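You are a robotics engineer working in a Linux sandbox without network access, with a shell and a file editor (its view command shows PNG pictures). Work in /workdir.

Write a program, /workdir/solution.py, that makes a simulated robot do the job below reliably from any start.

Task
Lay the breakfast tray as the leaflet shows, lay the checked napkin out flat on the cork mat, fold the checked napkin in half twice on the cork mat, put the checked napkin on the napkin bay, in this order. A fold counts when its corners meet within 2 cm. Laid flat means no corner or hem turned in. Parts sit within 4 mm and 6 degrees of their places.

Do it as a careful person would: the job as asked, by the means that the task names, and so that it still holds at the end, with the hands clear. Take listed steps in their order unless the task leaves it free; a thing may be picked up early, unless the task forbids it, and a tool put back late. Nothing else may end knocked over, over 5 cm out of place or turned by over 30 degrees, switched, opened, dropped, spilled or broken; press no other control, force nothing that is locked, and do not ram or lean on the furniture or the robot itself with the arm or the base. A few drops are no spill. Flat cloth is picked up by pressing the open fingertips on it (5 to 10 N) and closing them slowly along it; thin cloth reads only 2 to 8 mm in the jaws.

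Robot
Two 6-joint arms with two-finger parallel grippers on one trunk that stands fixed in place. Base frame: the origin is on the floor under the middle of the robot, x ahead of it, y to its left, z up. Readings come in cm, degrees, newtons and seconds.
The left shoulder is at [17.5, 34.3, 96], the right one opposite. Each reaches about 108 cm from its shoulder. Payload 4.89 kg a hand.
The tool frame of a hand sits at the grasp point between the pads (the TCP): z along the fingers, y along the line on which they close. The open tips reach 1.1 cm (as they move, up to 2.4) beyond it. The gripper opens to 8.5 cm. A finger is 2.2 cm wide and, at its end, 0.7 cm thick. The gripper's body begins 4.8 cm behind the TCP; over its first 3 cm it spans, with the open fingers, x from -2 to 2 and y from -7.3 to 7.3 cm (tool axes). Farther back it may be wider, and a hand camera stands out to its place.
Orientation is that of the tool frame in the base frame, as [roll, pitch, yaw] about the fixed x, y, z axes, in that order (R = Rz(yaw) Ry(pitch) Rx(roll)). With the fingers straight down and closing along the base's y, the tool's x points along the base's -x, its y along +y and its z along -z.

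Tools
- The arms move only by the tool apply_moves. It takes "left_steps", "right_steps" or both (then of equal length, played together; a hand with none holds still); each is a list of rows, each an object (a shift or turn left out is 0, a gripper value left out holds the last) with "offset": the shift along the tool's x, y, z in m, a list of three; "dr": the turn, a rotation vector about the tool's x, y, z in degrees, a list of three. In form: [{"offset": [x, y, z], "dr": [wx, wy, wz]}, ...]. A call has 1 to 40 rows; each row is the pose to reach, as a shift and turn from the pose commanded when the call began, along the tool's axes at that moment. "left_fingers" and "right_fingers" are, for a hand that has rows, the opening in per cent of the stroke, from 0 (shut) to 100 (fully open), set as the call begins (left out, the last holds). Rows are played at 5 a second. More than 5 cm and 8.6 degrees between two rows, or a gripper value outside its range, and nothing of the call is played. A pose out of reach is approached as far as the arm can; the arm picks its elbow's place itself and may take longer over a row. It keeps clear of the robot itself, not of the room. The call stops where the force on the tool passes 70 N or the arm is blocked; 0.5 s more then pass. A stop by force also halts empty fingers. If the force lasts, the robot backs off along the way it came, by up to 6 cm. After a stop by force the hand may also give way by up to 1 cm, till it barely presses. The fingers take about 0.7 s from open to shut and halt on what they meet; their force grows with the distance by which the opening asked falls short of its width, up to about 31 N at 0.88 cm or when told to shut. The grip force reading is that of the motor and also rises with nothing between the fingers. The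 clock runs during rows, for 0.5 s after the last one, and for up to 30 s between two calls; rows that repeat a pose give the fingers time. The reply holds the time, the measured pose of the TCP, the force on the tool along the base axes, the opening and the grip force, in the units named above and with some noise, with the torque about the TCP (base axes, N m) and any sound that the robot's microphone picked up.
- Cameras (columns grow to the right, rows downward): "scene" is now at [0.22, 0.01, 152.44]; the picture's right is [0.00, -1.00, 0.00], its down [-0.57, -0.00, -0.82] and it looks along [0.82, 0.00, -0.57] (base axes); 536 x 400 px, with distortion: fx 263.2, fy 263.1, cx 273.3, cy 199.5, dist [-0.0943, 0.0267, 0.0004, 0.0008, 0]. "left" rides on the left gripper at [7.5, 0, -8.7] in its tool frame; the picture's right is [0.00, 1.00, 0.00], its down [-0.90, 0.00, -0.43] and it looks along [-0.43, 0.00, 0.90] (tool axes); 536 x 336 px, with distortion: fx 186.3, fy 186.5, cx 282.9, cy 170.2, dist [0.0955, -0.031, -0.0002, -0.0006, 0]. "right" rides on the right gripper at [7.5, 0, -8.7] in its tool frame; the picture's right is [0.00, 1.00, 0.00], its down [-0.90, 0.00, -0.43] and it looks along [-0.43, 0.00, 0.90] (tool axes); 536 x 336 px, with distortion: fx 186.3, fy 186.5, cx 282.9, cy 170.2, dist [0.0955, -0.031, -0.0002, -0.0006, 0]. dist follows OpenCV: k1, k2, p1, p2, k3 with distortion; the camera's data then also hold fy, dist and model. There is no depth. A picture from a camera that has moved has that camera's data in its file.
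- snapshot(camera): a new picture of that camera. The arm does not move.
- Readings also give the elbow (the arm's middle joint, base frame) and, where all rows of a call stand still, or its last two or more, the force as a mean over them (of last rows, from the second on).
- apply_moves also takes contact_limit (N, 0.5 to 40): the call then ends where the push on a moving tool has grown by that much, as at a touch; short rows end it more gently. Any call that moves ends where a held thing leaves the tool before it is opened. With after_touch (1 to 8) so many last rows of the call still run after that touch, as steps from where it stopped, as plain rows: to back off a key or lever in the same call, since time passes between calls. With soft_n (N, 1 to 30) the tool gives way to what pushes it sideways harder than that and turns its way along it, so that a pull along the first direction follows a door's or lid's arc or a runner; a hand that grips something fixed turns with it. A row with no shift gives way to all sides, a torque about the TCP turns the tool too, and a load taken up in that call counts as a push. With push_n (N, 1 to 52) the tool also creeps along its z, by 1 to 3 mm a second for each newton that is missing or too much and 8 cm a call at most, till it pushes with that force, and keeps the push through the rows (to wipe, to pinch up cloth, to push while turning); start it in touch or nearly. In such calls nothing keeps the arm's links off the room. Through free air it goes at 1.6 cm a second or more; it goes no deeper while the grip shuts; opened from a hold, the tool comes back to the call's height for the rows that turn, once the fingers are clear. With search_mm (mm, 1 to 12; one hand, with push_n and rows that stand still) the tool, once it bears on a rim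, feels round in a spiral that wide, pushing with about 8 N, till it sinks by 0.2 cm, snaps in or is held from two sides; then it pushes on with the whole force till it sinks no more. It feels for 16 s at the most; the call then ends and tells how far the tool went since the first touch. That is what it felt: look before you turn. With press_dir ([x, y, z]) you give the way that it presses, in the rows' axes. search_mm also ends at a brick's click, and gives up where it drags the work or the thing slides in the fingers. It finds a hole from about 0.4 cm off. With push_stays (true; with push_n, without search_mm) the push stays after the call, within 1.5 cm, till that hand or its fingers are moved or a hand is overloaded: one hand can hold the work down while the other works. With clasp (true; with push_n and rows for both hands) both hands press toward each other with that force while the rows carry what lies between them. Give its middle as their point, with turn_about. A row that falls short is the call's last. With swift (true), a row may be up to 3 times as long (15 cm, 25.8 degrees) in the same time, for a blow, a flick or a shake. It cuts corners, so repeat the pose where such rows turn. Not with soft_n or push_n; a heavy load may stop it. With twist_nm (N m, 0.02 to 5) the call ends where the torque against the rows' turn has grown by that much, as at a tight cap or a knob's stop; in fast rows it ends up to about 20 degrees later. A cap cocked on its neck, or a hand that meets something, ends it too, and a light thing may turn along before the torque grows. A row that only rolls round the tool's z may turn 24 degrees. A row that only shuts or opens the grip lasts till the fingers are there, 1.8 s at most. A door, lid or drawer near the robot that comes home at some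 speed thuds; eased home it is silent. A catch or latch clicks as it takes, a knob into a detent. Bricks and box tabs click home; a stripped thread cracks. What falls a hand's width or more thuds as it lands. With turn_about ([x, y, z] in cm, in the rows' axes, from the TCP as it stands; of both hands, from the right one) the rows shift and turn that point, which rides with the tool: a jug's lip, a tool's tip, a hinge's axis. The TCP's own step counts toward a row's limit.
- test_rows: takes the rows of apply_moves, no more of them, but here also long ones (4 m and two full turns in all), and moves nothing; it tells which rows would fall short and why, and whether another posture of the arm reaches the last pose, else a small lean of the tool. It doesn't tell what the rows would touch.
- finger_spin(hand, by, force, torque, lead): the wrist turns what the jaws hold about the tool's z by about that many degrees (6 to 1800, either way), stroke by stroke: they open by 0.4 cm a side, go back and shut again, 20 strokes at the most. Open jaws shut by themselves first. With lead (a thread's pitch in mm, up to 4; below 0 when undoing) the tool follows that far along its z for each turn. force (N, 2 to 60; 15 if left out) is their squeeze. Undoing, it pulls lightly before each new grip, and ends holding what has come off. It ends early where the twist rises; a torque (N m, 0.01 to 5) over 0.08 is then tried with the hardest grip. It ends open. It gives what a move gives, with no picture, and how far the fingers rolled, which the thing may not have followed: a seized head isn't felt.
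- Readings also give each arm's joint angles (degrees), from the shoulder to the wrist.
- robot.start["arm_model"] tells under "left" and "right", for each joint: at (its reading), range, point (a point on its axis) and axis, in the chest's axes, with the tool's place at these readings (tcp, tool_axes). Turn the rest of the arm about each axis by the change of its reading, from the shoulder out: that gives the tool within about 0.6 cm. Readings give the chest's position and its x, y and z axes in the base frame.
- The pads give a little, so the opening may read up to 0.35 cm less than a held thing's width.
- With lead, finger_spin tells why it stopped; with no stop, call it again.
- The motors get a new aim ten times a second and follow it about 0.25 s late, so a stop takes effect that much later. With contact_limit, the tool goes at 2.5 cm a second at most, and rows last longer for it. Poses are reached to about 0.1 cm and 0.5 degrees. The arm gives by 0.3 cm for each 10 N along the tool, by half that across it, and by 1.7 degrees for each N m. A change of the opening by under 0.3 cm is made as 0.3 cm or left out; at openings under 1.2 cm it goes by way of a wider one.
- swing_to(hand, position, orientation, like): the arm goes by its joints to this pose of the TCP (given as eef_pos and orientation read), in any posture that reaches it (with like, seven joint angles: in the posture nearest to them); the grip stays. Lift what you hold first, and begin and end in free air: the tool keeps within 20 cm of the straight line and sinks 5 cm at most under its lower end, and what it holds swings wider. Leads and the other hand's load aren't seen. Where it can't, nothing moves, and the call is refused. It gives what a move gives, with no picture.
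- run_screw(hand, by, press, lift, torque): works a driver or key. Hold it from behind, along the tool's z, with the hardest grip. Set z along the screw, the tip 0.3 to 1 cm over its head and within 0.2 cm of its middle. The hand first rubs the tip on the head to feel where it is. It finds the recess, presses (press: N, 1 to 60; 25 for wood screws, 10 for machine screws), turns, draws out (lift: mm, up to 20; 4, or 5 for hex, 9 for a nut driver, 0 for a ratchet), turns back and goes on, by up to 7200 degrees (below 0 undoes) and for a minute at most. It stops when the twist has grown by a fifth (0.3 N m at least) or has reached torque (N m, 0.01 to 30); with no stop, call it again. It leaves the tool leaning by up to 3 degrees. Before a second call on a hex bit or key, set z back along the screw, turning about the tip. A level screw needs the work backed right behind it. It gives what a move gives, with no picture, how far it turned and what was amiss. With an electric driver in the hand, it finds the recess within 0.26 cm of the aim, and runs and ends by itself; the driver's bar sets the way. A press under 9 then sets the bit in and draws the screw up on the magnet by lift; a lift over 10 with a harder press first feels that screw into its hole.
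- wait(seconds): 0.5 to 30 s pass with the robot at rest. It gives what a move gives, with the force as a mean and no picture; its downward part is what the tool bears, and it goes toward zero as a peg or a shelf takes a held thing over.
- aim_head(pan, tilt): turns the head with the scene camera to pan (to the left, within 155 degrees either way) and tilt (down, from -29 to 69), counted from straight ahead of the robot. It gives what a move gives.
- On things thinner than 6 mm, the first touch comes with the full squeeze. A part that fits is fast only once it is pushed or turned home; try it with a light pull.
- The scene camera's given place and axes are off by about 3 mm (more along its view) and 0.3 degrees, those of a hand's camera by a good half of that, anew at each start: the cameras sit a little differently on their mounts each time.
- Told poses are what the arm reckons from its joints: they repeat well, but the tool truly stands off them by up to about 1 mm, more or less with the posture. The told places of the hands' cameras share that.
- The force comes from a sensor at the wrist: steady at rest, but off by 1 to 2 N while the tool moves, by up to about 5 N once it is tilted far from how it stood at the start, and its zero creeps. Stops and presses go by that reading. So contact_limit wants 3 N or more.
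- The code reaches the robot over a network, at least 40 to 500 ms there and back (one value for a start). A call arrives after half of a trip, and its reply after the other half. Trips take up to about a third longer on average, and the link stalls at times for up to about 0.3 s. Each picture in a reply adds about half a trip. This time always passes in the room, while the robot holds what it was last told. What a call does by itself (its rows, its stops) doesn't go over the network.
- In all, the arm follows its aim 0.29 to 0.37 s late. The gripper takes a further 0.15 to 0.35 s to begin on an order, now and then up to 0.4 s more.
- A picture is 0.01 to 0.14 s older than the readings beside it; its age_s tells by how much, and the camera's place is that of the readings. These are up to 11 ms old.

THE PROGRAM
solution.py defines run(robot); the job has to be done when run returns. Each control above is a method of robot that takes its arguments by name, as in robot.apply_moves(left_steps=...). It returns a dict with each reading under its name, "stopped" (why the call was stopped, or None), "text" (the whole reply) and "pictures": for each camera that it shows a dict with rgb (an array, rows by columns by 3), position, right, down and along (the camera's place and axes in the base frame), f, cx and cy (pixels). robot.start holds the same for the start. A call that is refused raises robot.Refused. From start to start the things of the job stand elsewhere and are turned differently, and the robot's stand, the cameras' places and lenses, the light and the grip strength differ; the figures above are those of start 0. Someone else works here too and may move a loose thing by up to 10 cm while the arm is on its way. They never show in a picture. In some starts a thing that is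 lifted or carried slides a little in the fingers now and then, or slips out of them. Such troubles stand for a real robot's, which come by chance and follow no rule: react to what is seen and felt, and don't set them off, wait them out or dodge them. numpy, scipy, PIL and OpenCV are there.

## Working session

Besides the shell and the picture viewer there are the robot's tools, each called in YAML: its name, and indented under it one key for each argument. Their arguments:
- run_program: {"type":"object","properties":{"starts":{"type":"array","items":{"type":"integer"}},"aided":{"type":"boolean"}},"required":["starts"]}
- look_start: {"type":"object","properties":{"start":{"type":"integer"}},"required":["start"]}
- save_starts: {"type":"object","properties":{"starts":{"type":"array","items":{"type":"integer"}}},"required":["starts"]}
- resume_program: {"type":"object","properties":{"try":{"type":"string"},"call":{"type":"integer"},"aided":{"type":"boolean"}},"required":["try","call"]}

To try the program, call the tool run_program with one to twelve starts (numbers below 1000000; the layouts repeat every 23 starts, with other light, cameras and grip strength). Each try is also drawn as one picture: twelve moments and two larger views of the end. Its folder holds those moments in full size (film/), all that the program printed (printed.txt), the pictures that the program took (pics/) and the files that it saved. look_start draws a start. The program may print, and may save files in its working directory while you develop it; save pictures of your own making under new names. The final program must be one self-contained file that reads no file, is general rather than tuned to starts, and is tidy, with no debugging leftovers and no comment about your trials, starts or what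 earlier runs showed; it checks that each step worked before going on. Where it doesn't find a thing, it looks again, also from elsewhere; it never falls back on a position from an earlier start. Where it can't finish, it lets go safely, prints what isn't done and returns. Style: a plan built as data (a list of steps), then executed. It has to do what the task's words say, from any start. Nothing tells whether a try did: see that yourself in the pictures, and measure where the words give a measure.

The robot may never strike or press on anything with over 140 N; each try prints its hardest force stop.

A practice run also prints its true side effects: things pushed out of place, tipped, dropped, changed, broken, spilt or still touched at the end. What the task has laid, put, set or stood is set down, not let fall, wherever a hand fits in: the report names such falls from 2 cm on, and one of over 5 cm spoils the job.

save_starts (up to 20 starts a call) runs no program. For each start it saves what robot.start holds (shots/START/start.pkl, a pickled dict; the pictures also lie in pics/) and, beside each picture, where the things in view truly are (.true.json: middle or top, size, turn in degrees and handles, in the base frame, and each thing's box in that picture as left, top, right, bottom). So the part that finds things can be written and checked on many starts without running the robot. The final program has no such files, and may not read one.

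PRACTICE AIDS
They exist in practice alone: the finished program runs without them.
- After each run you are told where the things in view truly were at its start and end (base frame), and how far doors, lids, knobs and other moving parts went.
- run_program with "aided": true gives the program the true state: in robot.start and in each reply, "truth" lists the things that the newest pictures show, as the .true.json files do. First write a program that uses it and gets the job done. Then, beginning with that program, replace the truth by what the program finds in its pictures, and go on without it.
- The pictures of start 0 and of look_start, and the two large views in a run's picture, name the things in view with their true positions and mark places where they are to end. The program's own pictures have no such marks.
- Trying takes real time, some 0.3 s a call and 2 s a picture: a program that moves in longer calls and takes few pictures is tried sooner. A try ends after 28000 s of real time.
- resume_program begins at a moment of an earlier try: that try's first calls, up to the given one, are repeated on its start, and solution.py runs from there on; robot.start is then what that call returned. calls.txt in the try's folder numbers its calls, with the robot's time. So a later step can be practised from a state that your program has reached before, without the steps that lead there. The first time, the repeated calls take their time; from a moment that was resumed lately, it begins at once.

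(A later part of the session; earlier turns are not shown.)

```bash
cd /workdir/dev; cat vis.py; cat ex.py; cat e15.py; cat mk.sh; cat ut.py
```

```text
# ---------------------------------------------------------------- seeing the napkin

TABLE_Z, MAT_HALF, NAPKIN, CHECK = 74.0, 21.5, 31.2, 1.95


class TopView:
    """A picture redrawn as a map of a level plane: rows along x, columns along y."""

    def __init__(self, pic, centre, half, z=TABLE_Z, res=0.1):
        self.pic, self.res, self.origin = pic, res, np.asarray(centre, float)[:2] - half
        steps = np.arange(0, 2 * half, res)
        self.xy = self.origin + np.stack(np.meshgrid(steps, steps, indexing="ij"), -1)
        px = pic.project(np.dstack([self.xy, np.full(self.xy.shape[:2], z)])).astype(np.float32)
        self.rgb = cv2.remap(pic.rgb, px[..., 0], px[..., 1], cv2.INTER_LINEAR)
        self.seen = cv2.remap(pic.free, px[..., 0], px[..., 1], cv2.INTER_NEAREST) > 0
        log = np.log(cv2.GaussianBlur(self.rgb.astype(np.float32), (0, 0), 0.1 / res) + 5)
        self.red, self.yellow, self.light = log[..., 0] - log[..., 1], log[..., 1] - log[..., 2], log.mean(-1)

    def at(self, layer, xy):
        ij = (np.asarray(xy) - self.origin) / self.res
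        return ndimage.map_coordinates(layer, [ij[..., 0], ij[..., 1]], order=1, mode="nearest", output=float)

    def square(self, centre, half):
        return (np.abs(self.xy - np.asarray(centre)[:2]) < half).all(-1)

    def outline(self, mask):
        found = cv2.findContours(mask.astype(np.uint8), cv2.RETR_EXTERNAL, cv2.CHAIN_APPROX_NONE)[0]
        return self.origin + max(found, key=cv2.contourArea)[:, 0, ::-1] * self.res


class Corner:
    def __init__(self, tip, edges, kind, score, clean):
        self.tip, self.edges, self.kind, self.score, self.clean = tip, edges, kind, score, clean
        inward = (edges / np.linalg.norm(edges, axis=1, keepdims=True)).sum(0)
        self.inward = inward / np.linalg.norm(inward)


class ClothView(TopView):
    """The napkin on the cork mat: its outline, its checks and its free corners."""

    def __init__(self, pic, mat, centre=None, half=30.0, res=0.1):
        super().__init__(pic, mat if centre is None else centre, half, res=res)
        on_mat = self.square(mat, MAT_HALF - 0.5)
        ground = on_mat & self.seen
        self.cloth = np.zeros_like(ground)
        self.area = 0.0
        if ground.sum() < 500:
            return
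        cork = ground & (self.yellow > np.percentile(self.yellow[ground], 92) - 0.17)
        self.red -= np.median(self.red[cork])
        self.yellow -= np.median(self.yellow[cork])
        self.light -= np.median(self.light[cork])
        self.cover = np.where(on_mat, ramp(self.yellow, -0.08, -0.26),
                              ramp(self.yellow, -0.22, -0.31) * ramp(self.red, -0.42, -0.33))
        self.cover = np.maximum(self.cover, ramp(self.red, 0.25, 0.4) * (self.yellow < -0.05)) * self.seen
        solid = ndimage.binary_opening(self.cover > 0.5, iterations=int(round(0.2 / res)))
        labels, n = ndimage.label(solid)
        reds = ndimage.sum((self.red > 0.35) & self.square(mat, MAT_HALF + 1), labels, np.arange(1, n + 1)) * res ** 2
        if n and reds.max() > 1.0:
            near = ndimage.binary_dilation(labels == 1 + np.argmax(reds), iterations=int(round(0.3 / res)))
            self.cloth = ndimage.binary_fill_holes(near & (self.cover > 0.5))
            self.area = self.cloth.sum() * res ** 2
            self.middle = self.xy[self.cloth].mean(0)
        inside = np.where(ndimage.binary_erosion(self.cloth), 1.0, self.cover * ndimage.binary_dilation(self.cloth))
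        white, red = ramp(self.red, -0.07, -0.19), ramp(self.red, 0.15, 0.35)
        self.tones = [white * inside, (1 - white - red) * inside, red * inside]
        self.bare = np.where(self.seen, 1 - inside, 0.4)

    def wave(self, headings, about=None, within=None):
        """The stripes that run across each heading: their strength and their phase at the point about."""
        use = self.cloth & self.seen
        if within:
            use &= length(self.xy - about) < within
        skip = max(1, int(0.3 / self.res))
        use, xy, red = (a[::skip, ::skip] for a in (use, self.xy, self.red))
        if use.sum() < 20:
            return np.zeros(np.shape(headings), complex)
        along = (xy[use] - (self.middle if about is None else about)) @ unit(headings).T
        return (red[use] - red[use].mean()) @ np.exp(-1j * np.pi * along / CHECK) / use.sum()

    def grain(self, about=None, within=None):
        """The heading of the checks' lines that is nearest to straight ahead."""
        best = 0.0
        for steps in (np.arange(-45, 45, 1.5), np.arange(-1.5, 1.5, 0.1)):
            strength = sum(abs(self.wave(best + steps + k, about, within)) for k in (0, 90))
            best += steps[np.argmax(strength)]
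        return best

    def on_line(self, point, way, within=5.0):
        """The point, shifted along the heading way onto the nearest line between two rows of checks."""
        phase = np.degrees(np.angle(self.wave(np.array(way), point, within)))
        return point - wrap(phase + 90, 0, 180) / 180 * CHECK * unit(way)

    def peaks(self, span=1.5, widest=128.0):
        """Sharp points of the outline, each with the headings of its two sides."""
        if not self.area:
            return []
        line = ndimage.gaussian_filter1d(self.outline(self.cloth), 0.1 / self.res, axis=0, mode="wrap")
        k = int(span / self.res / 1.15)
        back, ahead = np.roll(line, k, 0) - line, np.roll(line, -k, 0) - line
        cos = (back * ahead).sum(1) / (np.linalg.norm(back, axis=1) * np.linalg.norm(ahead, axis=1) + 1e-9)
        cos[self.at(self.cloth.astype(float), line + (back + ahead) / 3) < 0.5] = -1
        best = (cos == ndimage.maximum_filter1d(cos, k + 1, mode="wrap")) & (cos > np.cos(np.radians(widest)))
        return [(line[i], heading(back[i]), heading(ahead[i])) for i in np.flatnonzero(best)]

    def corners(self):
        """Fits the pattern of a corner (two by two checks with bare ground around) to every peak."""
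        ticks = (np.arange(2)[:, None] + [0.15, 0.5, 0.85]).ravel()
        inner = np.stack(np.meshgrid(ticks, ticks), -1).reshape(-1, 2)
        rim = np.array([[s, t] for s in np.r_[-0.2, ticks] for t in (-0.14, -0.35)])
        outer = np.vstack([rim, rim[:, ::-1]])
        w_in, w_out = np.exp(-0.45 * inner.sum(1)), np.exp(-0.7 * outer.max(1))
        odd = inner.astype(int)
        patterns = [(odd[:, 0] ^ i) + (odd[:, 1] ^ j) for i in (0, 1) for j in (0, 1)]

        def rate(q):
            edges = CHECK * q[:, 4:6, None] * unit(q[:, 2:4])
            at_in, at_out = (q[:, None, :2] + pts @ edges for pts in (inner, outer))
            tones = np.stack([self.at(t, at_in) for t in self.tones])
            match = np.stack([tones[p, :, np.arange(len(p))].T @ w_in for p in patterns]) / w_in.sum()
            bare = self.at(self.bare, at_out) @ w_out / w_out.sum()
            skew = np.abs(np.cos(np.radians(q[:, 2] - q[:, 3])))
            strain = ((q[:, 4:6] - 1) ** 2).sum(1) + 0.6 * skew ** 2
            return match.max(0) * bare - 0.45 * strain, match.argmax(0), bare, edges

        rng = np.random.default_rng(0)
        found = []
        for tip, one, two in self.peaks():
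            q = np.r_[tip, one, two, 1, 1]
            for spread in (1, 1, 0.7, 0.5, 0.3, 0.2):
                tries = np.vstack([q, q + rng.normal(size=(90, 6)) * spread * [0.12, 0.12, 6, 6, 0.08, 0.08]])
                score, kind, bare, edges = rate(tries)
                i = np.argmax(score)
                q = tries[i]
            found.append(Corner(q[:2], edges[i], (0, 1, 1, 2)[kind[i]], score[i], bare[i]))
        found.sort(key=lambda c: -c.score)
        return [c for i, c in enumerate(found) if all(np.linalg.norm(c.tip - d.tip) > 1.5 for d in found[:i])]

    def quad(self):
        """The outline as four straight hems."""
        line = self.outline(self.cloth)
        normals = unit(self.grain() + np.array([0, 90, 180, 270]))
        slopes = np.arange(-0.1, 0.101, 0.01)
        hems, dents = [], []
        for k in range(4):
            out, run = (line - self.middle) @ normals[k], (line - self.middle) @ normals[(k + 1) % 4]
            side = (out > 0.5 * out.max()) & (run > run.min() + 3.5) & (run < run.max() - 3.5)
            level = out[side] - slopes[:, None] * run[side]
            offsets = np.percentile(level, [50, 70, 85], axis=1)
            miss = level - offsets[..., None]
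            cost = (np.minimum(np.abs(miss), 0.5) + np.maximum(miss - 0.5, 0)).mean(-1) + 0.3 * np.abs(slopes)
            i, j = np.unravel_index(np.argmin(cost), cost.shape)
            hems.append(np.r_[normals[k] - slopes[j] * normals[(k + 1) % 4], offsets[i, j]])
            dents.append(-np.percentile(miss[i, j], 3))
        pairs = [np.array([hems[k], hems[(k + 1) % 4]]) for k in range(4)]
        return Quad(self.middle + [np.linalg.solve(p[:, :2], p[:, 2]) for p in pairs], line, max(dents))


class Quad:
    """Where the hems meet (far left, near left, near right, far right), and how far the cloth stays short of that."""

    def __init__(self, tips, outline, dent):
        self.tips, self.dent, self.middle = tips, dent, tips.mean(0)
        self.sides = length(tips - np.roll(tips, 1, 0))
        runs = [np.roll(tips, k, 0) - tips for k in (1, -1)]
        inward = sum(r / length(r)[:, None] for r in runs)
        self.inward = inward / length(inward)[:, None]
        self.short = np.array([((outline - t) @ i).min() for t, i in zip(tips, self.inward)])

import time, json, builtins, traceback
_LOG=open('log.txt','w')
_B=[None]
def log(*a):
    a=[np.round(x,2).tolist() if isinstance(x,(np.ndarray,float,np.floating)) else x for x in a]
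    builtins.print(f"[{_B[0].last.get('t')} c{_B[0].n}]" if _B[0] else '',*a,file=_LOG,flush=True)
TRUTHS=[]
_init=Body.__init__
def init_log(self,robot):
    _init(self,robot); _B[0]=self; self.n=0; self.T={t['name']:t for t in robot.start.get('truth') or []}
Body.__init__=init_log
_call=Body.call
def call_log(self,c,**a):
    self.n+=1
    _call(self,c,**a)
    self.T.update({t['name']:t for t in self.last.get('truth') or []})
    if c!='snapshot' and self.last['stopped']: log('   stop:',self.last['stopped'][:110])
Body.call=call_log
_snap=Body.snap
def snap_log(self,cam):
    p=_snap(self,cam)
    TRUTHS.append(dict(cam=cam,n=self.n,t=self.last.get('t'),truth=self.last.get('truth'),gap={h:self.gap(h) for h in HANDS},q={h:self.at(h).tolist() for h in HANDS}))
    json.dump(TRUTHS,open('truths.json','w'))
    return p
Body.snap=snap_log
_go=Body.go
def go_log(self,ways,*a,**k):
    r=_go(self,ways,*a,**k)
    if r=='the arm fell short': log('   SHORT',{h:(np.atleast_2d(w)[-1].round(1).tolist(),self.at(h).round(1).tolist()) for h,w in ways.items()},[l for l in self.last['text'].split('\n') if ':' not in l[:26]][:2])
    return r
Body.go=go_log
def rep(tag,hs=HANDS):
    b=_B[0]; n=b.T.get('checked napkin')
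    s=' | '.join(f"{h[0]} {b.at(h).round(1).tolist()} F{b.last[h+'_ft_force']} g{b.gap(h)}/{b.last[h+'_grip_force']}".replace(', ',',') for h in hs)
    log(f"{tag}: {s}", str(n['own_corners']).replace(' ','')+f" {n['lies_open']}" if n else '')

def run(robot):
    b = Body(robot); t=Table(); w=TrayWork(b,t)
    try:
        w.find_boards(); w.measure_wells(); w.take_stock(PARTS)
        for part,place in [(SALT,'far right'),(GLASS,'far left'),(CUP,'near left'),(POT,'near right'),(EGG,CUP),(LID,POT)]:
            for k in range(3):
                try:
                    w.lay(part,place); break
                except Trouble as e:
                    log('TROUBLE',str(e)); print(e)
                    if 'does not sit' in str(e) and part in t.feet: break
                    b.stay(['left'],part.grip[1]+1.8,rows=4)
        w.view(t.tray+[10,0],26)
    except Exception: print(traceback.format_exc()[-400:])
#!/bin/bash
cd /workdir/dev
cat "$@" > /workdir/solution.py
python3 -m py_compile /workdir/solution.py
import sys,json,pickle,glob,os
sys.path.insert(0,'/workdir/dev')
for _m in os.environ.get('MODS','base vis see').split(): exec(compile(open(f'/workdir/dev/{_m}.py').read(),_m,'exec'))
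def load(f,hands=()):
    f=f[:-4] if f.endswith('.png') else f
    d=json.load(open(f+'.json')); d['rgb']=cv2.imread(f+'.png')[:,:,::-1].copy()
    return Picture(d,hands)
def truth(s):
    T={}
    for c in ['scene','left','right']:
        for t in json.load(open(f'/workdir/shots/{s%23}/pics/000_{c}.true.json'))['things']: T[t['name']]=t
    return T
def ortho(p,x0,x1,y0,y1,z,res):
    xs=np.arange(x1,x0,-res);ys=np.arange(y1,y0,-res)
    X,Y=np.meshgrid(xs,ys,indexing='ij')
    px=p.project(np.stack([X,Y,np.full_like(X,z)],-1)).astype(np.float32)
    return cv2.remap(p.rgb,px[...,0],px[...,1],cv2.INTER_CUBIC)
def save(f,im): cv2.imwrite(f,im[:,:,::-1] if im.ndim==3 else im)
def tile(ims,cols):
    H=max(i.shape[0] for i in ims);W=max(i.shape[1] for i in ims)
    ims=[cv2.copyMakeBorder(i,0,H-i.shape[0],0,W-i.shape[1],0) for i in ims]
    while len(ims)%cols: ims.append(np.zeros_like(ims[0]))
    return np.vstack([np.hstack(ims[k:k+cols]) for k in range(0,len(ims),cols)])
def label(im,t):
    im=np.ascontiguousarray(im)
    cv2.putText(im,str(t),(3,14),0,0.5,(0,0,0),3);cv2.putText(im,str(t),(3,14),0,0.5,(255,255,0),1);return im

def runpics(d,cams=('left','right')):
    """pictures of a run with their logged truth"""
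    fs=[f for f in sorted(glob.glob(d+'/pics/*.png')) if '/000_' not in f]
    T=json.load(open(d+'/truths.json'))
    for f,t in zip(fs[-len(T):],T):
        if t['cam'] not in cams: continue
        p=load(f,[(np.array(t['q'][h]) if 'q' in t else oldq(t['pose'][h]),t['gap'][h]) for h in HANDS])
        p.f=f;p.t=t;p.T={x['name']:x for x in t['truth'] or []}
        p.start=int(d.rstrip('/').split('start')[-1].split('_')[0]); p.M=np.array(truth(p.start)['napkin bay']['top'])+[8.4,-34.5,-.6]
        yield p
def draw(v,cs=(),tr=None,crop=None,name=''):
    im=np.clip(v.rgb.astype(float)*1.35,0,255).astype(np.uint8); im[~v.seen]=im[~v.seen]//2+np.array([0,0,60],np.uint8)
    im=np.ascontiguousarray(im[::-1,::-1]); n=im.shape[0]
    P=lambda xy: tuple(int(round(n-1-k)) for k in ((np.array(xy[:2])-v.origin)/v.res)[::-1])
    if getattr(v,'area',0): cv2.polylines(im,[np.array([P(x) for x in v.outline(v.cloth)])],True,(0,255,255),1)
    for k,c in enumerate(tr or []): cv2.circle(im,P(c),7,(0,90,255),2 if c[2]<74.5 else 1)
    for c in cs:
        if c.score<0.35: continue
        col=(0,255,0) if c.score>0.65 else (255,255,0)
        for e in c.edges: cv2.line(im,P(c.tip),P(c.tip+2*e),col,1)
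        q=np.array(P(c.tip-2.2*c.inward))-[14,-4]
        cv2.putText(im,f"{'WPR'[c.kind]}{c.score*100:.0f}",tuple(int(x) for x in q),0,0.5,(0,0,0),3)
        cv2.putText(im,f"{'WPR'[c.kind]}{c.score*100:.0f}",tuple(int(x) for x in q),0,0.5,col,1)
    if crop and getattr(v,'area',0):
        cx,cy=P(v.middle); h=int(crop/v.res); im=cv2.copyMakeBorder(im,h,h,h,h,0)[cy:cy+2*h,cx:cx+2*h]
    return label(im,name)

def oldq(v):
    b=Body.__new__(Body); b.yaw={'left':0}; b.last={'left_orientation':v[3:],'left_eef_pos':v[:3]}
    return b.at('left')
```

```bash
cd /workdir/dev; cat cloth.py; cat e10.py; cat e13.py
```

```text
# ---------------------------------------------------------------- handling the napkin

PINCH_GAP, PINCH_INSET, PINCH_PUSH, PINCH_Z = 3.4, 1.3, 7.0, 2.65
GOOD_CORNER = 0.76


def other(hand):
    return HANDS[1 - HANDS.index(hand)]


class NapkinWork:
    def __init__(self, body, mat):
        self.body, self.mat = body, np.asarray(mat, float)[:2]
        self.place = self.mat + [-4.5, -2.0]

    def on_mat(self, dx, dy, height):
        return np.r_[self.mat + [dx, dy], TABLE_Z + height]

    def park(self, hand):
        return pose(self.on_mat(-27, 36 * SIDE[hand], 24), 0)

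    def look(self, hand, target, distance, with_other=None, yaw=None):
        ways = {hand: view_pose(hand, np.r_[target[:2], TABLE_Z], distance, yaw)}
        if with_other is not None:
            ways[other(hand)] = with_other
        self.body.move(ways, {hand: STROKE}, rest=1)
        return ClothView(self.body.snap(hand), self.mat)

    def survey(self):
        self.body.raise_to(HANDS, TABLE_Z + 12)
        view = self.look("right", self.place - [2.5, 0], 43, self.park("left"), 0)
        rep(f"survey {view.area:.0f}", [])
        return view

    def pinch_pose(self, hand, spot, yaw, slack=0):
        """The pose that pinches at a spot, as near to the yaw as the arm allows, or None."""
        options = []
        for turn in np.arange(-slack, slack + 1, 10.0):
            q = leaning(hand, np.r_[spot, TABLE_Z + 8], yaw + turn, level_tips=True, most=32)
            if q is not None:
                options.append((abs(turn) + 1.5 * length(q[4:]), turn, q))
        return self.tips_at(min(options, key=lambda o: o[:2])[2], spot) if options else None

    @staticmethod
    def tips_at(q, spot, height=0.0):
        """The pose with the lowest edge of the shut fingertips over a spot."""
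        r, tilt = axes(q), length(q[4:])
        edge = -1.1 * np.sign(r[2, 0]) * min(1.0, tilt / 12) * r[:, 0]
        return np.r_[np.r_[spot, TABLE_Z + height + PINCH_Z - 2.4] - 2.4 * r[:, 2] - edge, q[3:]]

    def tips(self, hand):
        q = self.body.at(hand)
        return q[:2] - self.tips_at(q, np.zeros(2))[:2]

    def holds(self, hand):
        return 0.04 < self.body.gap(hand) < 1.5

    def pinch(self, poses, gap=PINCH_GAP):
        body = self.body
        body.move({h: [moved(q, 5 * UP), moved(q, 0.4 * UP)] for h, q in poses.items()}, {h: gap for h in poses}, step=3, rest=1)
        body.stay(poses, rows=4, push_n=PINCH_PUSH)
        rep("pushed", list(poses))
        body.stay(poses, 0, rows=5, push_n=PINCH_PUSH)
        body.go({h: moved(body.at(h), 1.5 * UP) for h in poses})
        rep("pinched", list(poses))
        return all(self.holds(h) for h in poses)

    def let_go(self, hands):
        body = self.body
        body.stay(hands, 3.0, rows=4)
        rep("opened", list(hands))
        body.go({h: within_reach(h, moved(body.at(h), 9 * UP)) for h in hands}, step=3)

    def aim_at(self, grips, clearance=7.0):
        """Hovers over the corners and looks again; grips maps a hand to (corner, yaw, slack)."""
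        poses = {h: self.pinch_pose(h, c.tip + PINCH_INSET * c.inward, yaw, slack) for h, (c, yaw, slack) in grips.items()}
        if any(q is None for q in poses.values()):
            return None
        self.body.move({h: within_reach(h, moved(q, clearance * UP)) for h, q in poses.items()}, {h: STROKE for h in poses}, rest=1)
        for h, (c, yaw, slack) in grips.items():
            view = ClothView(self.body.snap(h), self.mat, c.tip, 12.0, 0.07)
            near = [d for d in view.corners() if length(d.tip - c.tip) < 2.0]
            log("aim", h, c.tip, c.score, [(d.tip.round(2).tolist(), round(d.score, 2)) for d in near])
            if near:
                c.tip, c.inward = near[0].tip, near[0].inward if near[0].score > 0.6 else c.inward
            poses[h] = self.tips_at(poses[h], c.tip + PINCH_INSET * c.inward)
        return poses

    def take(self, grips, clearance=7.0):
        poses = self.aim_at(grips, clearance)
        return poses is not None and self.pinch(poses)

    def corner_grip(self, hand, corner, partner=None):
        """The jaws close along the corner's diagonal, turned so that the hem to the partner stays untwisted."""
        yaw = heading(corner.inward) + 90
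        if partner is None:
            return corner, wrap(yaw, radial(hand, corner.tip), 180), 90
        yaw = wrap(wrap(yaw, heading(partner - corner.tip), 180), radial(hand, corner.tip))
        return corner, yaw, 40

    def pull_over_edge(self):
        """The right hand hangs the napkin in front of the table and draws it over the table's edge."""
        body = self.body
        way = [(-14, 4, 30), (-29, 15, 32), (-29, 15, 21), (-14, 3, 14), (10, -15, 5)]
        body.move({"right": within_reach("right", moved(body.at("right"), 12 * UP))})
        body.move({"right": [leaning("right", self.on_mat(*p), 45) for p in way], "left": self.park("left")}, step=4)
        rep("pulled", ["right"])

    def lay_down(self, span=None):
        """Both hands hang the napkin out in front of the table and draw it over the edge onto the mat."""
        body = self.body
        ends = {h: self.tips(h) for h in HANDS}
        width = length(ends["left"] - ends["right"])
        middle, turn = (ends["left"] + ends["right"]) / 2, heading(ends["left"] - ends["right"])
        yaws = {h: body.at(h)[3] for h in HANDS}

        def pair(centre, height, width, across=90.0, share=1.0):
            return {h: self.held(h, centre + SIDE[h] * width / 2 * unit(across), height,
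                                 yaws[h] + share * (-50 * SIDE[h] - yaws[h])) for h in HANDS}

        def along(pairs):
            return {h: [p[h] for p in pairs] for h in HANDS}

        front = np.array([self.mat[0] - 29, self.place[1]])
        width = min(width, span or width)
        body.move(along([pair(middle, 12, width, turn, 0)] + [
            pair(middle + s * (front - middle), 12 + 20 * min(1, 1.5 * s), width - 1, turn + s * (90 - turn), s)
            for s in (0.33, 0.67, 1.0)]))
        rep("hung")
        body.go(pair(front, 32, 40), contact_limit=3.0, step=1.0)
        rep("taut")
        width = length(self.tips("left") - self.tips("right")) - 0.8
        log("width", width)
        far = self.place + [NAPKIN / 2 - 1.5, min(0, 13.5 - width / 2)]
        body.move(along([pair(front, 32, width), pair(front, 20, width), pair(front + [14, 0], 12, width),
                         pair(far - [6, 0], 3, width), pair(far, 0.5, width)]), step=3.5, rest=1)
        rep("laid")
        return width

    def held(self, hand, spot, height, yaw):
        q = leaning(hand, np.r_[spot, TABLE_Z + height + PINCH_Z], yaw, level_tips=height < 5)
        if q is None:
            q = within_reach(hand, pose(np.r_[spot, TABLE_Z + height + PINCH_Z], yaw))
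        return self.tips_at(q, spot, height)

    def neighbours(self, corners):
        """The best two corners that share a hem and that the two hands can take, left one first."""
        pairs = []
        for a in corners:
            for b in corners:
                apart = a.tip - b.tip
                if (a.kind + b.kind) % 2 and 19 < length(apart) < NAPKIN + 2 and apart[1] > 0.5 * length(apart):
                    grips = {"left": self.corner_grip("left", a, b.tip), "right": self.corner_grip("right", b, a.tip)}
                    if all(self.pinch_pose(h, c.tip, yaw, slack) is not None for h, (c, yaw, slack) in grips.items()):
                        pairs.append((a.score + b.score - 0.004 * (a.tip[0] + b.tip[0]), len(pairs), grips))
        return max(pairs)[2] if pairs else None

    def square(self, view):
        """The four corners if the napkin lies flat, else None."""
        corners = [c for c in view.corners() if c.score > 0.7][:4]
        log("corners", [("WPR"[c.kind], c.tip.round(1).tolist(), round(c.score, 2)) for c in view.corners()[:5]])
        if len(corners) < 4 or view.area < 0.94 * NAPKIN ** 2:
            return None
        corners.sort(key=lambda c: heading(c.tip - view.middle))
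        sides = [length(corners[k].tip - corners[k - 1].tip) for k in range(4)]
        log("sides", np.array(sides))
        return corners if min(sides) > NAPKIN - 1.3 else None

    def spread(self):
        body = self.body
        for attempt in range(6):
            view = self.survey()
            square = self.square(view)
            if square:
                return square
            try:
                grips = self.neighbours([c for c in view.corners() if c.score > GOOD_CORNER])
                if grips:
                    if self.take(grips):
                        self.lay_down(NAPKIN - 5)
                else:
                    self.open_heap(view)
            except Trouble as e:
                log("trouble", str(e))
            busy = [h for h in HANDS if body.gap(h) < 1.5]
            if busy:
                self.let_go(busy)
        return None

    def open_heap(self, view):
        body = self.body
        view = self.look("right", view.middle, 25)
        grips = [self.corner_grip("right", c) for c in view.corners()]
        grips = [g for g in grips if self.pinch_pose("right", g[0].tip, g[1], g[2]) is not None]
        if not self.take({"right": grips[0]}, 9.0):
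            return
        self.pull_over_edge()
        keeper = "right"
        for round_ in range(2):
            helper, held = other(keeper), self.tips(keeper)
            view = self.look(helper, self.mat + [-10, 2 * SIDE[helper]], 33)
            corners = view.corners()
            log("area", view.area, [("WPR"[c.kind], c.tip.round(1).tolist(), round(c.score, 2), round(length(c.tip - held))) for c in corners[:5]])
            line = view.outline(view.cloth)
            reach = length(line - held)
            good = [c for c in corners if c.score > GOOD_CORNER and 20 < length(c.tip - held) < 31]
            if round_ and view.area > 0.8 * NAPKIN ** 2:
                return
            if good:
                grip = self.corner_grip(helper, good[0], held if round_ else None)
                if reach.max() < 34 and not round_:
                    keeper = helper
            elif round_:
                return
            elif reach.max() > 35:
                axis = (view.middle - held) / length(view.middle - held)
                aside = (line - held) @ [axis[1], -axis[0]] - 10 * ((reach < 26) | (line[:, 0] < self.mat[0] - 20))
                tip = line[np.argmax(aside)]
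                inward = view.xy[view.cloth & (length(view.xy - tip) < 4)].mean(0) - tip
                grip = self.corner_grip(helper, Corner(tip, np.array([inward, inward]), 1, 0, 0))
            else:
                far = [c for c in corners if length(c.tip - held) > reach.max() - 4]
                grip, keeper = self.corner_grip(helper, far[0]), helper
            log("second", helper, grip[0].tip, "keeper", keeper)
            if not self.take({helper: grip}):
                return
            self.lay_down()
            if round_:
                return
            self.let_go([other(keeper)])

def run(robot):
    b = Body(robot)
    b.snap('scene')
    M=np.array(b.T['napkin bay']['top'])[:2]+[8.4,-34.5]
    w=NapkinWork(b,M)
    def shots(tag,hs=HANDS):
        for h in hs: b.snap(h)
        rep(tag,hs)
    def along(ps): return {h:[p[h] for p in ps] for h in HANDS}
    def fold(mid,g,half,lean,gap,end,g1):
        def pair(c,g,z,half=half): return {h:within_reach(h,w.tips_at(pose(np.zeros(3),g-90*SIDE[h],lean*unit(g-90*SIDE[h])),c+SIDE[h]*half*unit(g+90),z)) for h in HANDS}
        b.move(pair(mid,g,12,max(half,12)),{h:8.5 for h in HANDS})
        b.move(pair(mid,g,6),rest=1)
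        qs=pair(mid,g,0)
        for h in HANDS:
            spot=mid+SIDE[h]*half*unit(g+90)
            c=ClothView(b.snap(h),M,spot,12,0.07); s=c.on_line(spot,g,4); log('line',spot,s); qs[h]=w.tips_at(qs[h],s)
        b.move({h:[moved(q,3*UP),moved(q,(0.2-2.4+tip_reach(gap))*UP)] for h,q in qs.items()},{h:gap for h in HANDS},step=3,rest=1)
        b.stay(HANDS,rows=4,push_n=7); rep('pushed'); b.stay(HANDS,0,rows=5,push_n=7); shots('shut')
        d=unit(g1)
        b.move(along([pair(mid,g,3),pair(mid,g,10),pair((mid+end-14*d)/2,(g+g1)/2,16),pair(end-14*d,g1,17)]),{h:0 for h in HANDS},step=3,rest=2); shots('hung')
        b.move(along([pair(end+s*d,g1,z) for s,z in [(-13,13),(-9,9),(-4,4),(0,0.8)]]),step=2,rest=1); shots('laid')
        b.stay(HANDS,4,rows=5)
        b.move(along([pair(end,g1,8),pair(end,g1,14,max(half,14))])); rep('clear')
    try:
        v=w.survey()
        g=v.grain(); mid=v.on_line(v.on_line(v.middle,g,12),g+90,12)
        fold(mid,g,13.3,0,5.2,M+[-5.5,-2]+5.5*unit(45),45)
        v=w.survey()
        g=wrap(v.grain(),-45,90); mid=v.on_line(v.middle,g,12); log('strip',g,mid)
        fold(mid,g,5.6,14,7.0,M+[-2,-2],0)
        v=w.survey(); w.look('right',v.middle,22,yaw=0)
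    except Exception: print(traceback.format_exc()[-300:])

def run(robot):
    b = Body(robot)
    b.snap('scene')
    M=np.array(b.T['napkin bay']['top'])[:2]+[8.4,-34.5]
    w=NapkinWork(b,M); w.place=M+[-4.5,2]
    def comb(h,tip,inward,short,rise):
        q=leaning(h,np.r_[tip-inward,TABLE_Z+6],wrap(heading(inward)+90,radial(h,tip),180),True)
        at=lambda s,z: w.tips_at(q,tip+s*inward,z)
        s0=2*short+2.2
        b.move({h:[at(s0,8),at(s0,3)]},{h:0},rest=1); b.snap(h); rep('before',[h])
        b.move({h:at(s0,0.1)},step=1,rest=1)
        if rise: b.move({h:[at(short+0.9,0.1),at(short,0.8),at(short-0.9,0.8),at(short-1.2,0.1)]},step=0.4,rest=1)
        else: b.move({h:at(0.3,0.1)},step=0.6,rest=1)
        b.snap(h); rep('combed',[h])
        b.move({h:[moved(b.at(h),3*UP),at(2,4)]},{h:8.5},rest=3); b.snap(h); rep('after',[h])
        b.raise_to([h],TABLE_Z+14)
    try:
        b.raise_to(HANDS,TABLE_Z+10)
        for rise in (0,1):
            v=w.survey(); q=v.quad(); log('short',q.short,q.sides,q.dent)
            for k,h in enumerate(['left','left','right','right']):
                if q.short[k]>0.8: comb(h,q.tips[k],q.inward[k],q.short[k],rise)
        v=w.survey(); q=v.quad(); log('short',q.short,q.sides,q.dent)
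    except Exception: print(traceback.format_exc()[-300:])
```

```bash
cd /workdir/runs; ls | tail -20; ls 022_start18; cat 022_start18/log.txt
```

```text
013_start7
014_start7
015_start4
016_start4
017_start4
018_start4
019_start4
020_start4
021_start0
021_start18
021_start26
021_start33
021_start58
021_start6
022_start0
022_start18
022_start26
022_start33
022_start58
022_start6
calls.txt
film
film.png
log.txt
pics
printed.txt
solution.py
truths.json
[22.0 c13] mount [0.06, -0.1, -0.03] [-0.11, -0.03, -0.02] 13 rms 0.02 wells [[99.19, 42.26], [99.58, 32.19], [90.55, 42.48], [90.94, 32.43]]
[25.3 c15]   sight salt shaker [93.98, 53.86, 74.4] 0.62
[25.3 c15]   sight juice glass [98.6, 60.6, 74.4] 0.4
[25.3 c15]   sight egg cup [78.08, 60.24, 74.4] 0.68
[25.3 c15]   sight marmalade pot [88.36, 60.38, 74.4] 0.58
[25.3 c15]   sight boiled egg [71.58, 54.02, 74.7] 0.69
[25.3 c15]   sight marmalade pot lid [82.98, 54.2, 74.4] 0.59
[25.3 c15]   grips [93.71, 53.82, 78.88, 7.68, 11.89, 1.6] 1.5 [99.31, 32.22, 79.08, -5.99, 11.93, -1.25] 1.5
[28.7 c17]   sight salt shaker [94.1, 53.9, 74.4] 0.54
[34.2 c20]   sight salt shaker [94.92, 53.98, 74.4] 0.46
[34.2 c20] TROUBLE the salt shaker is no longer between the fingers
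[36.3 c21]   grips [94.66, 53.9, 78.88, 17.67, 11.43, 3.64] 1.43 [99.31, 32.22, 79.08, -5.99, 11.93, -1.25] 1.5
[39.4 c24]   sight salt shaker [94.08, 53.88, 74.4] 0.55
[39.4 c24]   grips [93.81, 53.84, 78.88, 7.68, 11.89, 1.6] 1.5 [99.31, 32.22, 79.08, -5.99, 11.93, -1.25] 1.5
[41.7 c26]   sight salt shaker [94.08, 53.86, 74.4] 0.54
[47.2 c29]   sight salt shaker [94.5, 53.94, 74.4] 0.46
[50.0 c30] gripped: l [93.8,53.8,78.9,7.6,11.9,1.5] F[-0.1,0.3,1.2] g2.81/19.4 [[78.1,8.1,74.3],[84.1,-4.2,74.3],[79.5,1.4,78.1],[77.2,15.2,74.1]] 0.19
[50.0 c30]   carry at 77.1
[53.5 c31] carried: l [99.2,32.6,81.8,-5.7,11.8,-0.1] F[-1.6,7.5,3.8] g2.5/19.5 [[78.1,8.1,74.1],[84.1,-4.2,74.3],[79.5,1.2,77.9],[76.9,15.0,74.1]] 0.18
[56.1 c33]    stop: stopped in row 3 (left hand): the force on the tool changed by as much as was asked; the commanded pose now li
[57.3 c34] touched 2.73: l [99.3,32.4,81.8,-6.0,13.0,-0.7] F[-0.5,0.5,0.6] g2.54/19.9 [[78.1,8.1,74.1],[84.1,-4.2,74.3],[79.5,1.2,77.9],[76.9,15.0,74.1]] 0.18
[74.8 c35] searched 2.51 : l [99.3,32.0,81.6,-9.2,13.4,-0.7] F[2.2,6.5,6.0] g2.42/20.1 [[78.0,8.1,74.1],[84.1,-4.2,74.3],[79.5,0.9,77.7],[76.4,14.6,74.1]] 0.18
[80.8 c39]   sight salt shaker [99.02, 32.31, 74.6] 0.59
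[80.8 c39] LAID salt shaker [-0.56, 0.12, 0.0] ([99.2, 32.4, 77.6], 0, [74.4, 80.9])
[80.8 c39] TROUBLE the salt shaker does not sit in its place
[80.8 c39]   grips [98.77, 60.64, 80.56, 11.36, 11.77, 2.36] 1.5 [99.37, 42.27, 80.76, 0.16, 12.0, 0.03] 1.5
[84.0 c41]   sight juice glass None 0
[86.7 c43]   sight juice glass None 0
[89.4 c45]   sight juice glass None 0
[92.8 c47]   sight juice glass None 0
[95.5 c49]   sight juice glass [105.46, 38.34, 74.4] 0.44
[95.5 c49]   grips [105.86, 38.33, 80.64, -2.11, 27.98, -1.03] 1.5 [99.59, 42.27, 80.84, 0.16, 28.0, 0.08] 1.5
[98.6 c51]   sight juice glass [106.3, 38.44, 74.4] 0.31
[98.6 c51]   grips [106.7, 38.43, 80.64, -2.03, 27.98, -0.99] 1.5 [99.59, 42.27, 80.84, 0.16, 28.0, 0.08] 1.5
[100.5 c53]   sight juice glass [106.34, 38.4, 74.4] 0.27
[103.7 c55]   sight juice glass None 0
[106.4 c57]   sight juice glass None 0
[109.8 c59]   sight juice glass None 0
[112.5 c61]   sight juice glass [105.44, 38.34, 74.4] 0.43
[112.5 c61]   grips [105.84, 38.33, 80.64, -2.11, 27.98, -1.03] 1.5 [99.59, 42.27, 80.84, 0.16, 28.0, 0.08] 1.5
[115.5 c63]   sight juice glass [106.68, 38.24, 74.4] 0.27
[115.5 c63] TROUBLE the juice glass does not stay where it is seen
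[120.9 c66]   sight juice glass None 0
[123.6 c68]   sight juice glass None 0
[127.0 c70]   sight juice glass None 0
[129.7 c72]   sight juice glass [105.46, 38.4, 74.4] 0.43
[129.7 c72]   grips [105.86, 38.39, 80.64, -2.07, 27.98, -1.01] 1.5 [99.59, 42.27, 80.84, 0.16, 28.0, 0.08] 1.5
[132.6 c74]   sight juice glass [106.3, 38.4, 74.4] 0.32
[132.6 c74]   grips [106.7, 38.39, 80.64, -2.06, 27.98, -1.0] 1.5 [99.59, 42.27, 80.84, 0.16, 28.0, 0.08] 1.5
[134.5 c76]   sight juice glass [107.96, 37.98, 74.4] 0.27
[137.8 c78]   sight juice glass None 0
[140.4 c80]   sight juice glass None 0
[143.8 c82]   sight juice glass None 0
[146.6 c84]   sight juice glass [105.42, 38.38, 74.4] 0.42
[146.6 c84]   grips [105.77, 38.37, 80.62, -2.09, 23.98, -0.87] 1.5 [99.54, 42.27, 80.82, 0.16, 24.0, 0.07] 1.5
[149.6 c86]   sight juice glass [106.8, 38.38, 74.4] 0.27
[152.8 c88]   sight juice glass None 0
[155.4 c90]   sight juice glass None 0
[158.9 c92]   sight juice glass None 0
[161.6 c94]   sight juice glass [105.5, 38.42, 74.4] 0.43
[161.6 c94]   grips [105.9, 38.41, 80.64, -2.06, 27.98, -1.01] 1.5 [99.59, 42.27, 80.84, 0.16, 28.0, 0.08] 1.5
[164.6 c96]   sight juice glass [106.34, 38.44, 74.4] 0.32
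[164.6 c96] TROUBLE the juice glass does not stay where it is seen
[166.9 c97]   grips [106.74, 38.43, 80.64, -2.03, 27.98, -0.99] 1.5 [99.59, 42.27, 80.84, 0.16, 28.0, 0.08] 1.5
[168.6 c99]   sight juice glass [106.84, 38.36, 74.4] 0.27
[171.8 c101]   sight juice glass None 0
[174.5 c103]   sight juice glass None 0
[177.9 c105]   sight juice glass None 0
[180.5 c107]   sight juice glass [105.5, 38.42, 74.4] 0.43
[180.5 c107]   grips [105.9, 38.41, 80.64, -2.06, 27.98, -1.01] 1.5 [99.59, 42.27, 80.84, 0.16, 28.0, 0.08] 1.5
[183.5 c109]   sight juice glass [106.36, 38.42, 74.4] 0.32
[183.5 c109]   grips [106.76, 38.41, 80.64, -2.04, 27.98, -1.0] 1.5 [99.59, 42.27, 80.84, 0.16, 28.0, 0.08] 1.5
[185.4 c111]   sight juice glass [107.7, 38.08, 74.4] 0.26
[188.8 c113]   sight juice glass None 0
[191.5 c115]   sight juice glass None 0
[194.9 c117]   sight juice glass None 0
[197.6 c119]   sight juice glass [105.56, 38.34, 74.4] 0.42
[197.6 c119]   grips [105.96, 38.33, 80.64, -2.11, 27.98, -1.03] 1.5 [99.59, 42.27, 80.84, 0.16, 28.0, 0.08] 1.5
[200.7 c121]   sight juice glass [106.4, 38.42, 74.4] 0.3
[200.7 c121] TROUBLE the juice glass does not stay where it is seen
[203.2 c122]   grips [78.08, 60.24, 78.7, 4.2, 0.0, 0.0] 1.4 [90.55, 42.48, 78.9, 0.32, 0.0, 0.0] 1.5
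[206.3 c124]   sight egg cup None 0
[208.9 c126]   sight egg cup [86.32, 45.82, 74.4] 0.6
[208.9 c126]   grips [86.32, 45.82, 78.7, 2.72, 0.0, 0.0] 1.5 [90.55, 42.48, 78.9, 0.32, 0.0, 0.0] 1.5
[212.0 c128]   sight egg cup [86.44, 45.82, 74.4] 0.64
[217.5 c131]   sight egg cup [86.46, 45.82, 74.4] 0.58
[220.4 c132] gripped: l [86.4,45.7,78.7,2.9,0.1,-0.1] F[0.2,-0.1,0.5] g4.64/20.0 [[78.0,8.1,74.1],[84.1,-4.2,74.3],[79.5,0.9,77.7],[76.4,14.6,74.1]] 0.18
[220.4 c132]   carry at 77.1
[222.7 c133] carried: l [90.5,42.5,81.3,0.4,-0.2,-0.1] F[0.0,-0.1,-0.4] g4.64/19.5 [[78.0,8.1,74.1],[84.1,-4.2,74.3],[79.5,0.9,77.7],[76.4,14.6,74.1]] 0.18
[227.4 c135]    stop: stopped in row 14 (left hand): the force on the tool changed by as much as was asked; the commanded pose now l
[228.7 c136] touched -0.17: l [90.6,42.5,78.7,0.4,0.2,0.4] F[0.1,-0.4,0.6] g4.64/19.4 [[78.0,8.1,74.1],[84.1,-4.2,74.3],[79.5,0.9,77.7],[76.4,14.6,74.1]] 0.18
[233.8 c140]   sight egg cup [90.41, 42.48, 74.6] 0.66
[233.8 c140] LAID egg cup [-0.14, 0.0, 0.0] ([90.6, 42.5, 76.3], 0, [74.4, 78.2])
[233.8 c140]   grips [88.36, 60.38, 78.69, 12.58, 0.0, 0.0] 1.5 [90.94, 32.43, 78.89, -6.43, 0.0, 0.0] 1.5
[236.5 c142]   sight marmalade pot None 0
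[238.9 c144]   sight marmalade pot None 0
[241.6 c146]   sight marmalade pot None 0
[245.1 c148]   sight marmalade pot [95.68, 42.14, 74.4] 0.54
[245.1 c148]   grips [95.68, 42.14, 78.69, 0.09, 0.0, 0.0] 1.5 [90.94, 32.43, 78.89, -6.43, 0.0, 0.0] 1.5
[248.2 c150]   sight marmalade pot [95.84, 42.0, 74.4] 0.64
[253.7 c153]   sight marmalade pot [95.84, 42.02, 74.4] 0.46
[256.3 c154] gripped: l [95.9,42.0,78.7,0.2,-0.1,0.1] F[-0.2,-0.1,0.6] g4.72/19.6 [[78.0,8.1,74.1],[84.1,-4.2,74.3],[79.5,0.9,77.7],[76.4,14.6,74.1]] 0.18
[256.3 c154]   carry at 79.6
[259.2 c155] carried: l [91.0,32.4,84.0,-6.3,0.2,-0.3] F[0.3,0.1,-0.8] g4.72/19.3 [[78.0,8.1,74.1],[84.1,-4.2,74.3],[79.5,0.9,77.7],[76.4,14.6,74.1]] 0.18
[262.7 c157]    stop: stopped in row 7 (left hand): the force on the tool changed by as much as was asked; the commanded pose now li
[263.9 c158] touched 1.20: l [90.9,32.4,80.1,-6.4,0.2,-0.1] F[0.6,-0.8,0.0] g4.72/19.5 [[78.0,8.1,74.1],[84.1,-4.2,74.3],[79.5,0.9,77.7],[76.4,14.6,74.1]] 0.18
[281.4 c159] searched 1.16 : l [91.0,32.4,80.1,-7.2,0.1,0.2] F[-0.7,2.3,7.7] g4.72/19.4 [[78.0,8.1,74.1],[84.1,-4.2,74.3],[79.5,0.9,77.7],[76.4,14.6,74.1]] 0.18
[287.3 c163]   sight marmalade pot [91.26, 31.49, 74.6] 0.51
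[287.3 c163] LAID marmalade pot [0.32, -0.94, 0.0] ([90.8, 31.9, 77.9], 13, [75.1, 80.6])
[287.3 c163] TROUBLE the marmalade pot does not sit in its place
[287.3 c163]   grips [71.58, 54.02, 78.91, 10.39, 0.0, 0.0] 1.5 [90.41, 42.48, 80.81, 0.32, 0.0, 0.0] 1.5
[290.5 c165]   sight boiled egg [77.86, 42.54, 74.7] 0.55
[290.5 c165]   grips [77.86, 42.54, 78.91, 0.43, 0.0, 0.0] 1.5 [90.41, 42.48, 80.81, 0.32, 0.0, 0.0] 1.5
[293.0 c167]   sight boiled egg [77.9, 42.48, 74.7] 0.6
[298.5 c170]   sight boiled egg [77.92, 42.52, 74.7] 0.56
[301.4 c171] gripped: l [77.9,42.5,78.9,0.3,0.0,-0.2] F[0.1,0.0,0.2] g4.25/20.0 [[78.0,8.1,74.1],[84.1,-4.2,74.3],[79.5,0.9,77.7],[76.4,14.6,74.1]] 0.18
[301.4 c171]   carry at 79.8
[304.4 c172] carried: l [90.3,42.5,84.0,0.3,-0.2,-0.1] F[-0.2,-0.3,-0.7] g4.25/20.1 [[78.0,8.1,74.1],[84.1,-4.2,74.3],[79.5,0.9,77.7],[76.4,14.6,74.1]] 0.18
[308.7 c174]    stop: stopped in row 11 (left hand): the force on the tool changed by as much as was asked; the commanded pose now l
[310.0 c175] touched 0.21: l [90.4,42.5,81.0,0.4,-0.2,0.4] F[0.0,-0.2,0.9] g4.25/19.9 [[78.0,8.1,74.1],[84.1,-4.2,74.3],[79.5,0.9,77.7],[76.4,14.6,74.1]] 0.18
[315.0 c179]   sight boiled egg [90.55, 42.46, 76.6] 0.51
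[315.0 c179] LAID boiled egg [0.14, -0.02, 0.0] ([90.6, 42.6, 79.7], 4, [76.8, 82.7])
[315.0 c179]   grips [82.98, 54.2, 78.48, 9.01, 0.0, 0.0] 1.5 [91.26, 31.49, 82.58, -7.03, 0.0, 0.0] 1.5
[317.6 c181]   sight marmalade pot lid None 0
[320.2 c183]   sight marmalade pot lid None 0
[322.9 c185]   sight marmalade pot lid None 0
[326.3 c187]   sight marmalade pot lid None 0
[329.0 c189]   sight marmalade pot lid [88.52, 38.02, 74.4] 0.59
[329.0 c189]   grips [88.52, 38.02, 78.48, 67.24, 0.0, 0.0] 1.02 [91.26, 31.49, 82.58, -7.03, 0.0, 0.0] 1.5
[332.8 c191]   sight marmalade pot lid [88.68, 38.1, 74.4] 0.64
[338.3 c194]   sight marmalade pot lid [88.7, 38.12, 74.4] 0.54
[341.2 c195] gripped: l [88.8,38.1,78.5,67.3,0.1,0.1] F[0.1,-0.2,0.3] g1.6/19.7 [[78.0,8.1,74.1],[84.1,-4.2,74.3],[79.5,0.9,77.7],[76.4,14.6,74.1]] 0.18
[341.2 c195]   carry at 83.2
[345.3 c196] carried: l [91.2,31.6,87.3,-7.2,0.1,-0.1] F[0.1,-0.2,-0.4] g1.6/19.7 [[78.0,8.1,74.1],[84.1,-4.2,74.3],[79.5,0.9,77.7],[76.4,14.6,74.1]] 0.18
[348.3 c198]    stop: stopped in row 4 (left hand): the force on the tool changed by as much as was asked; the commanded pose now li
[349.6 c199] touched 1.74: l [91.3,31.4,84.4,-7.2,0.1,-0.1] F[-0.1,-0.5,0.3] g1.6/20.0 [[78.0,8.1,74.1],[84.1,-4.2,74.3],[79.5,0.9,77.7],[76.4,14.6,74.1]] 0.18
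[367.1 c200] searched 0.73 : l [91.1,31.8,83.4,-7.1,0.0,0.4] F[1.3,-0.5,3.2] g1.6/19.8 [[78.0,8.1,74.1],[84.1,-4.2,74.3],[79.5,0.9,77.7],[76.4,14.6,74.1]] 0.18
[372.7 c204]   sight marmalade pot lid [91.5, 31.33, 78.5] 0.42
[372.7 c204] LAID marmalade pot lid [0.24, -0.16, 0.0] ([90.8, 31.2, 80.8], 12, [78.8, 82.9])
[372.7 c204] TROUBLE the marmalade pot lid does not sit in its place
```

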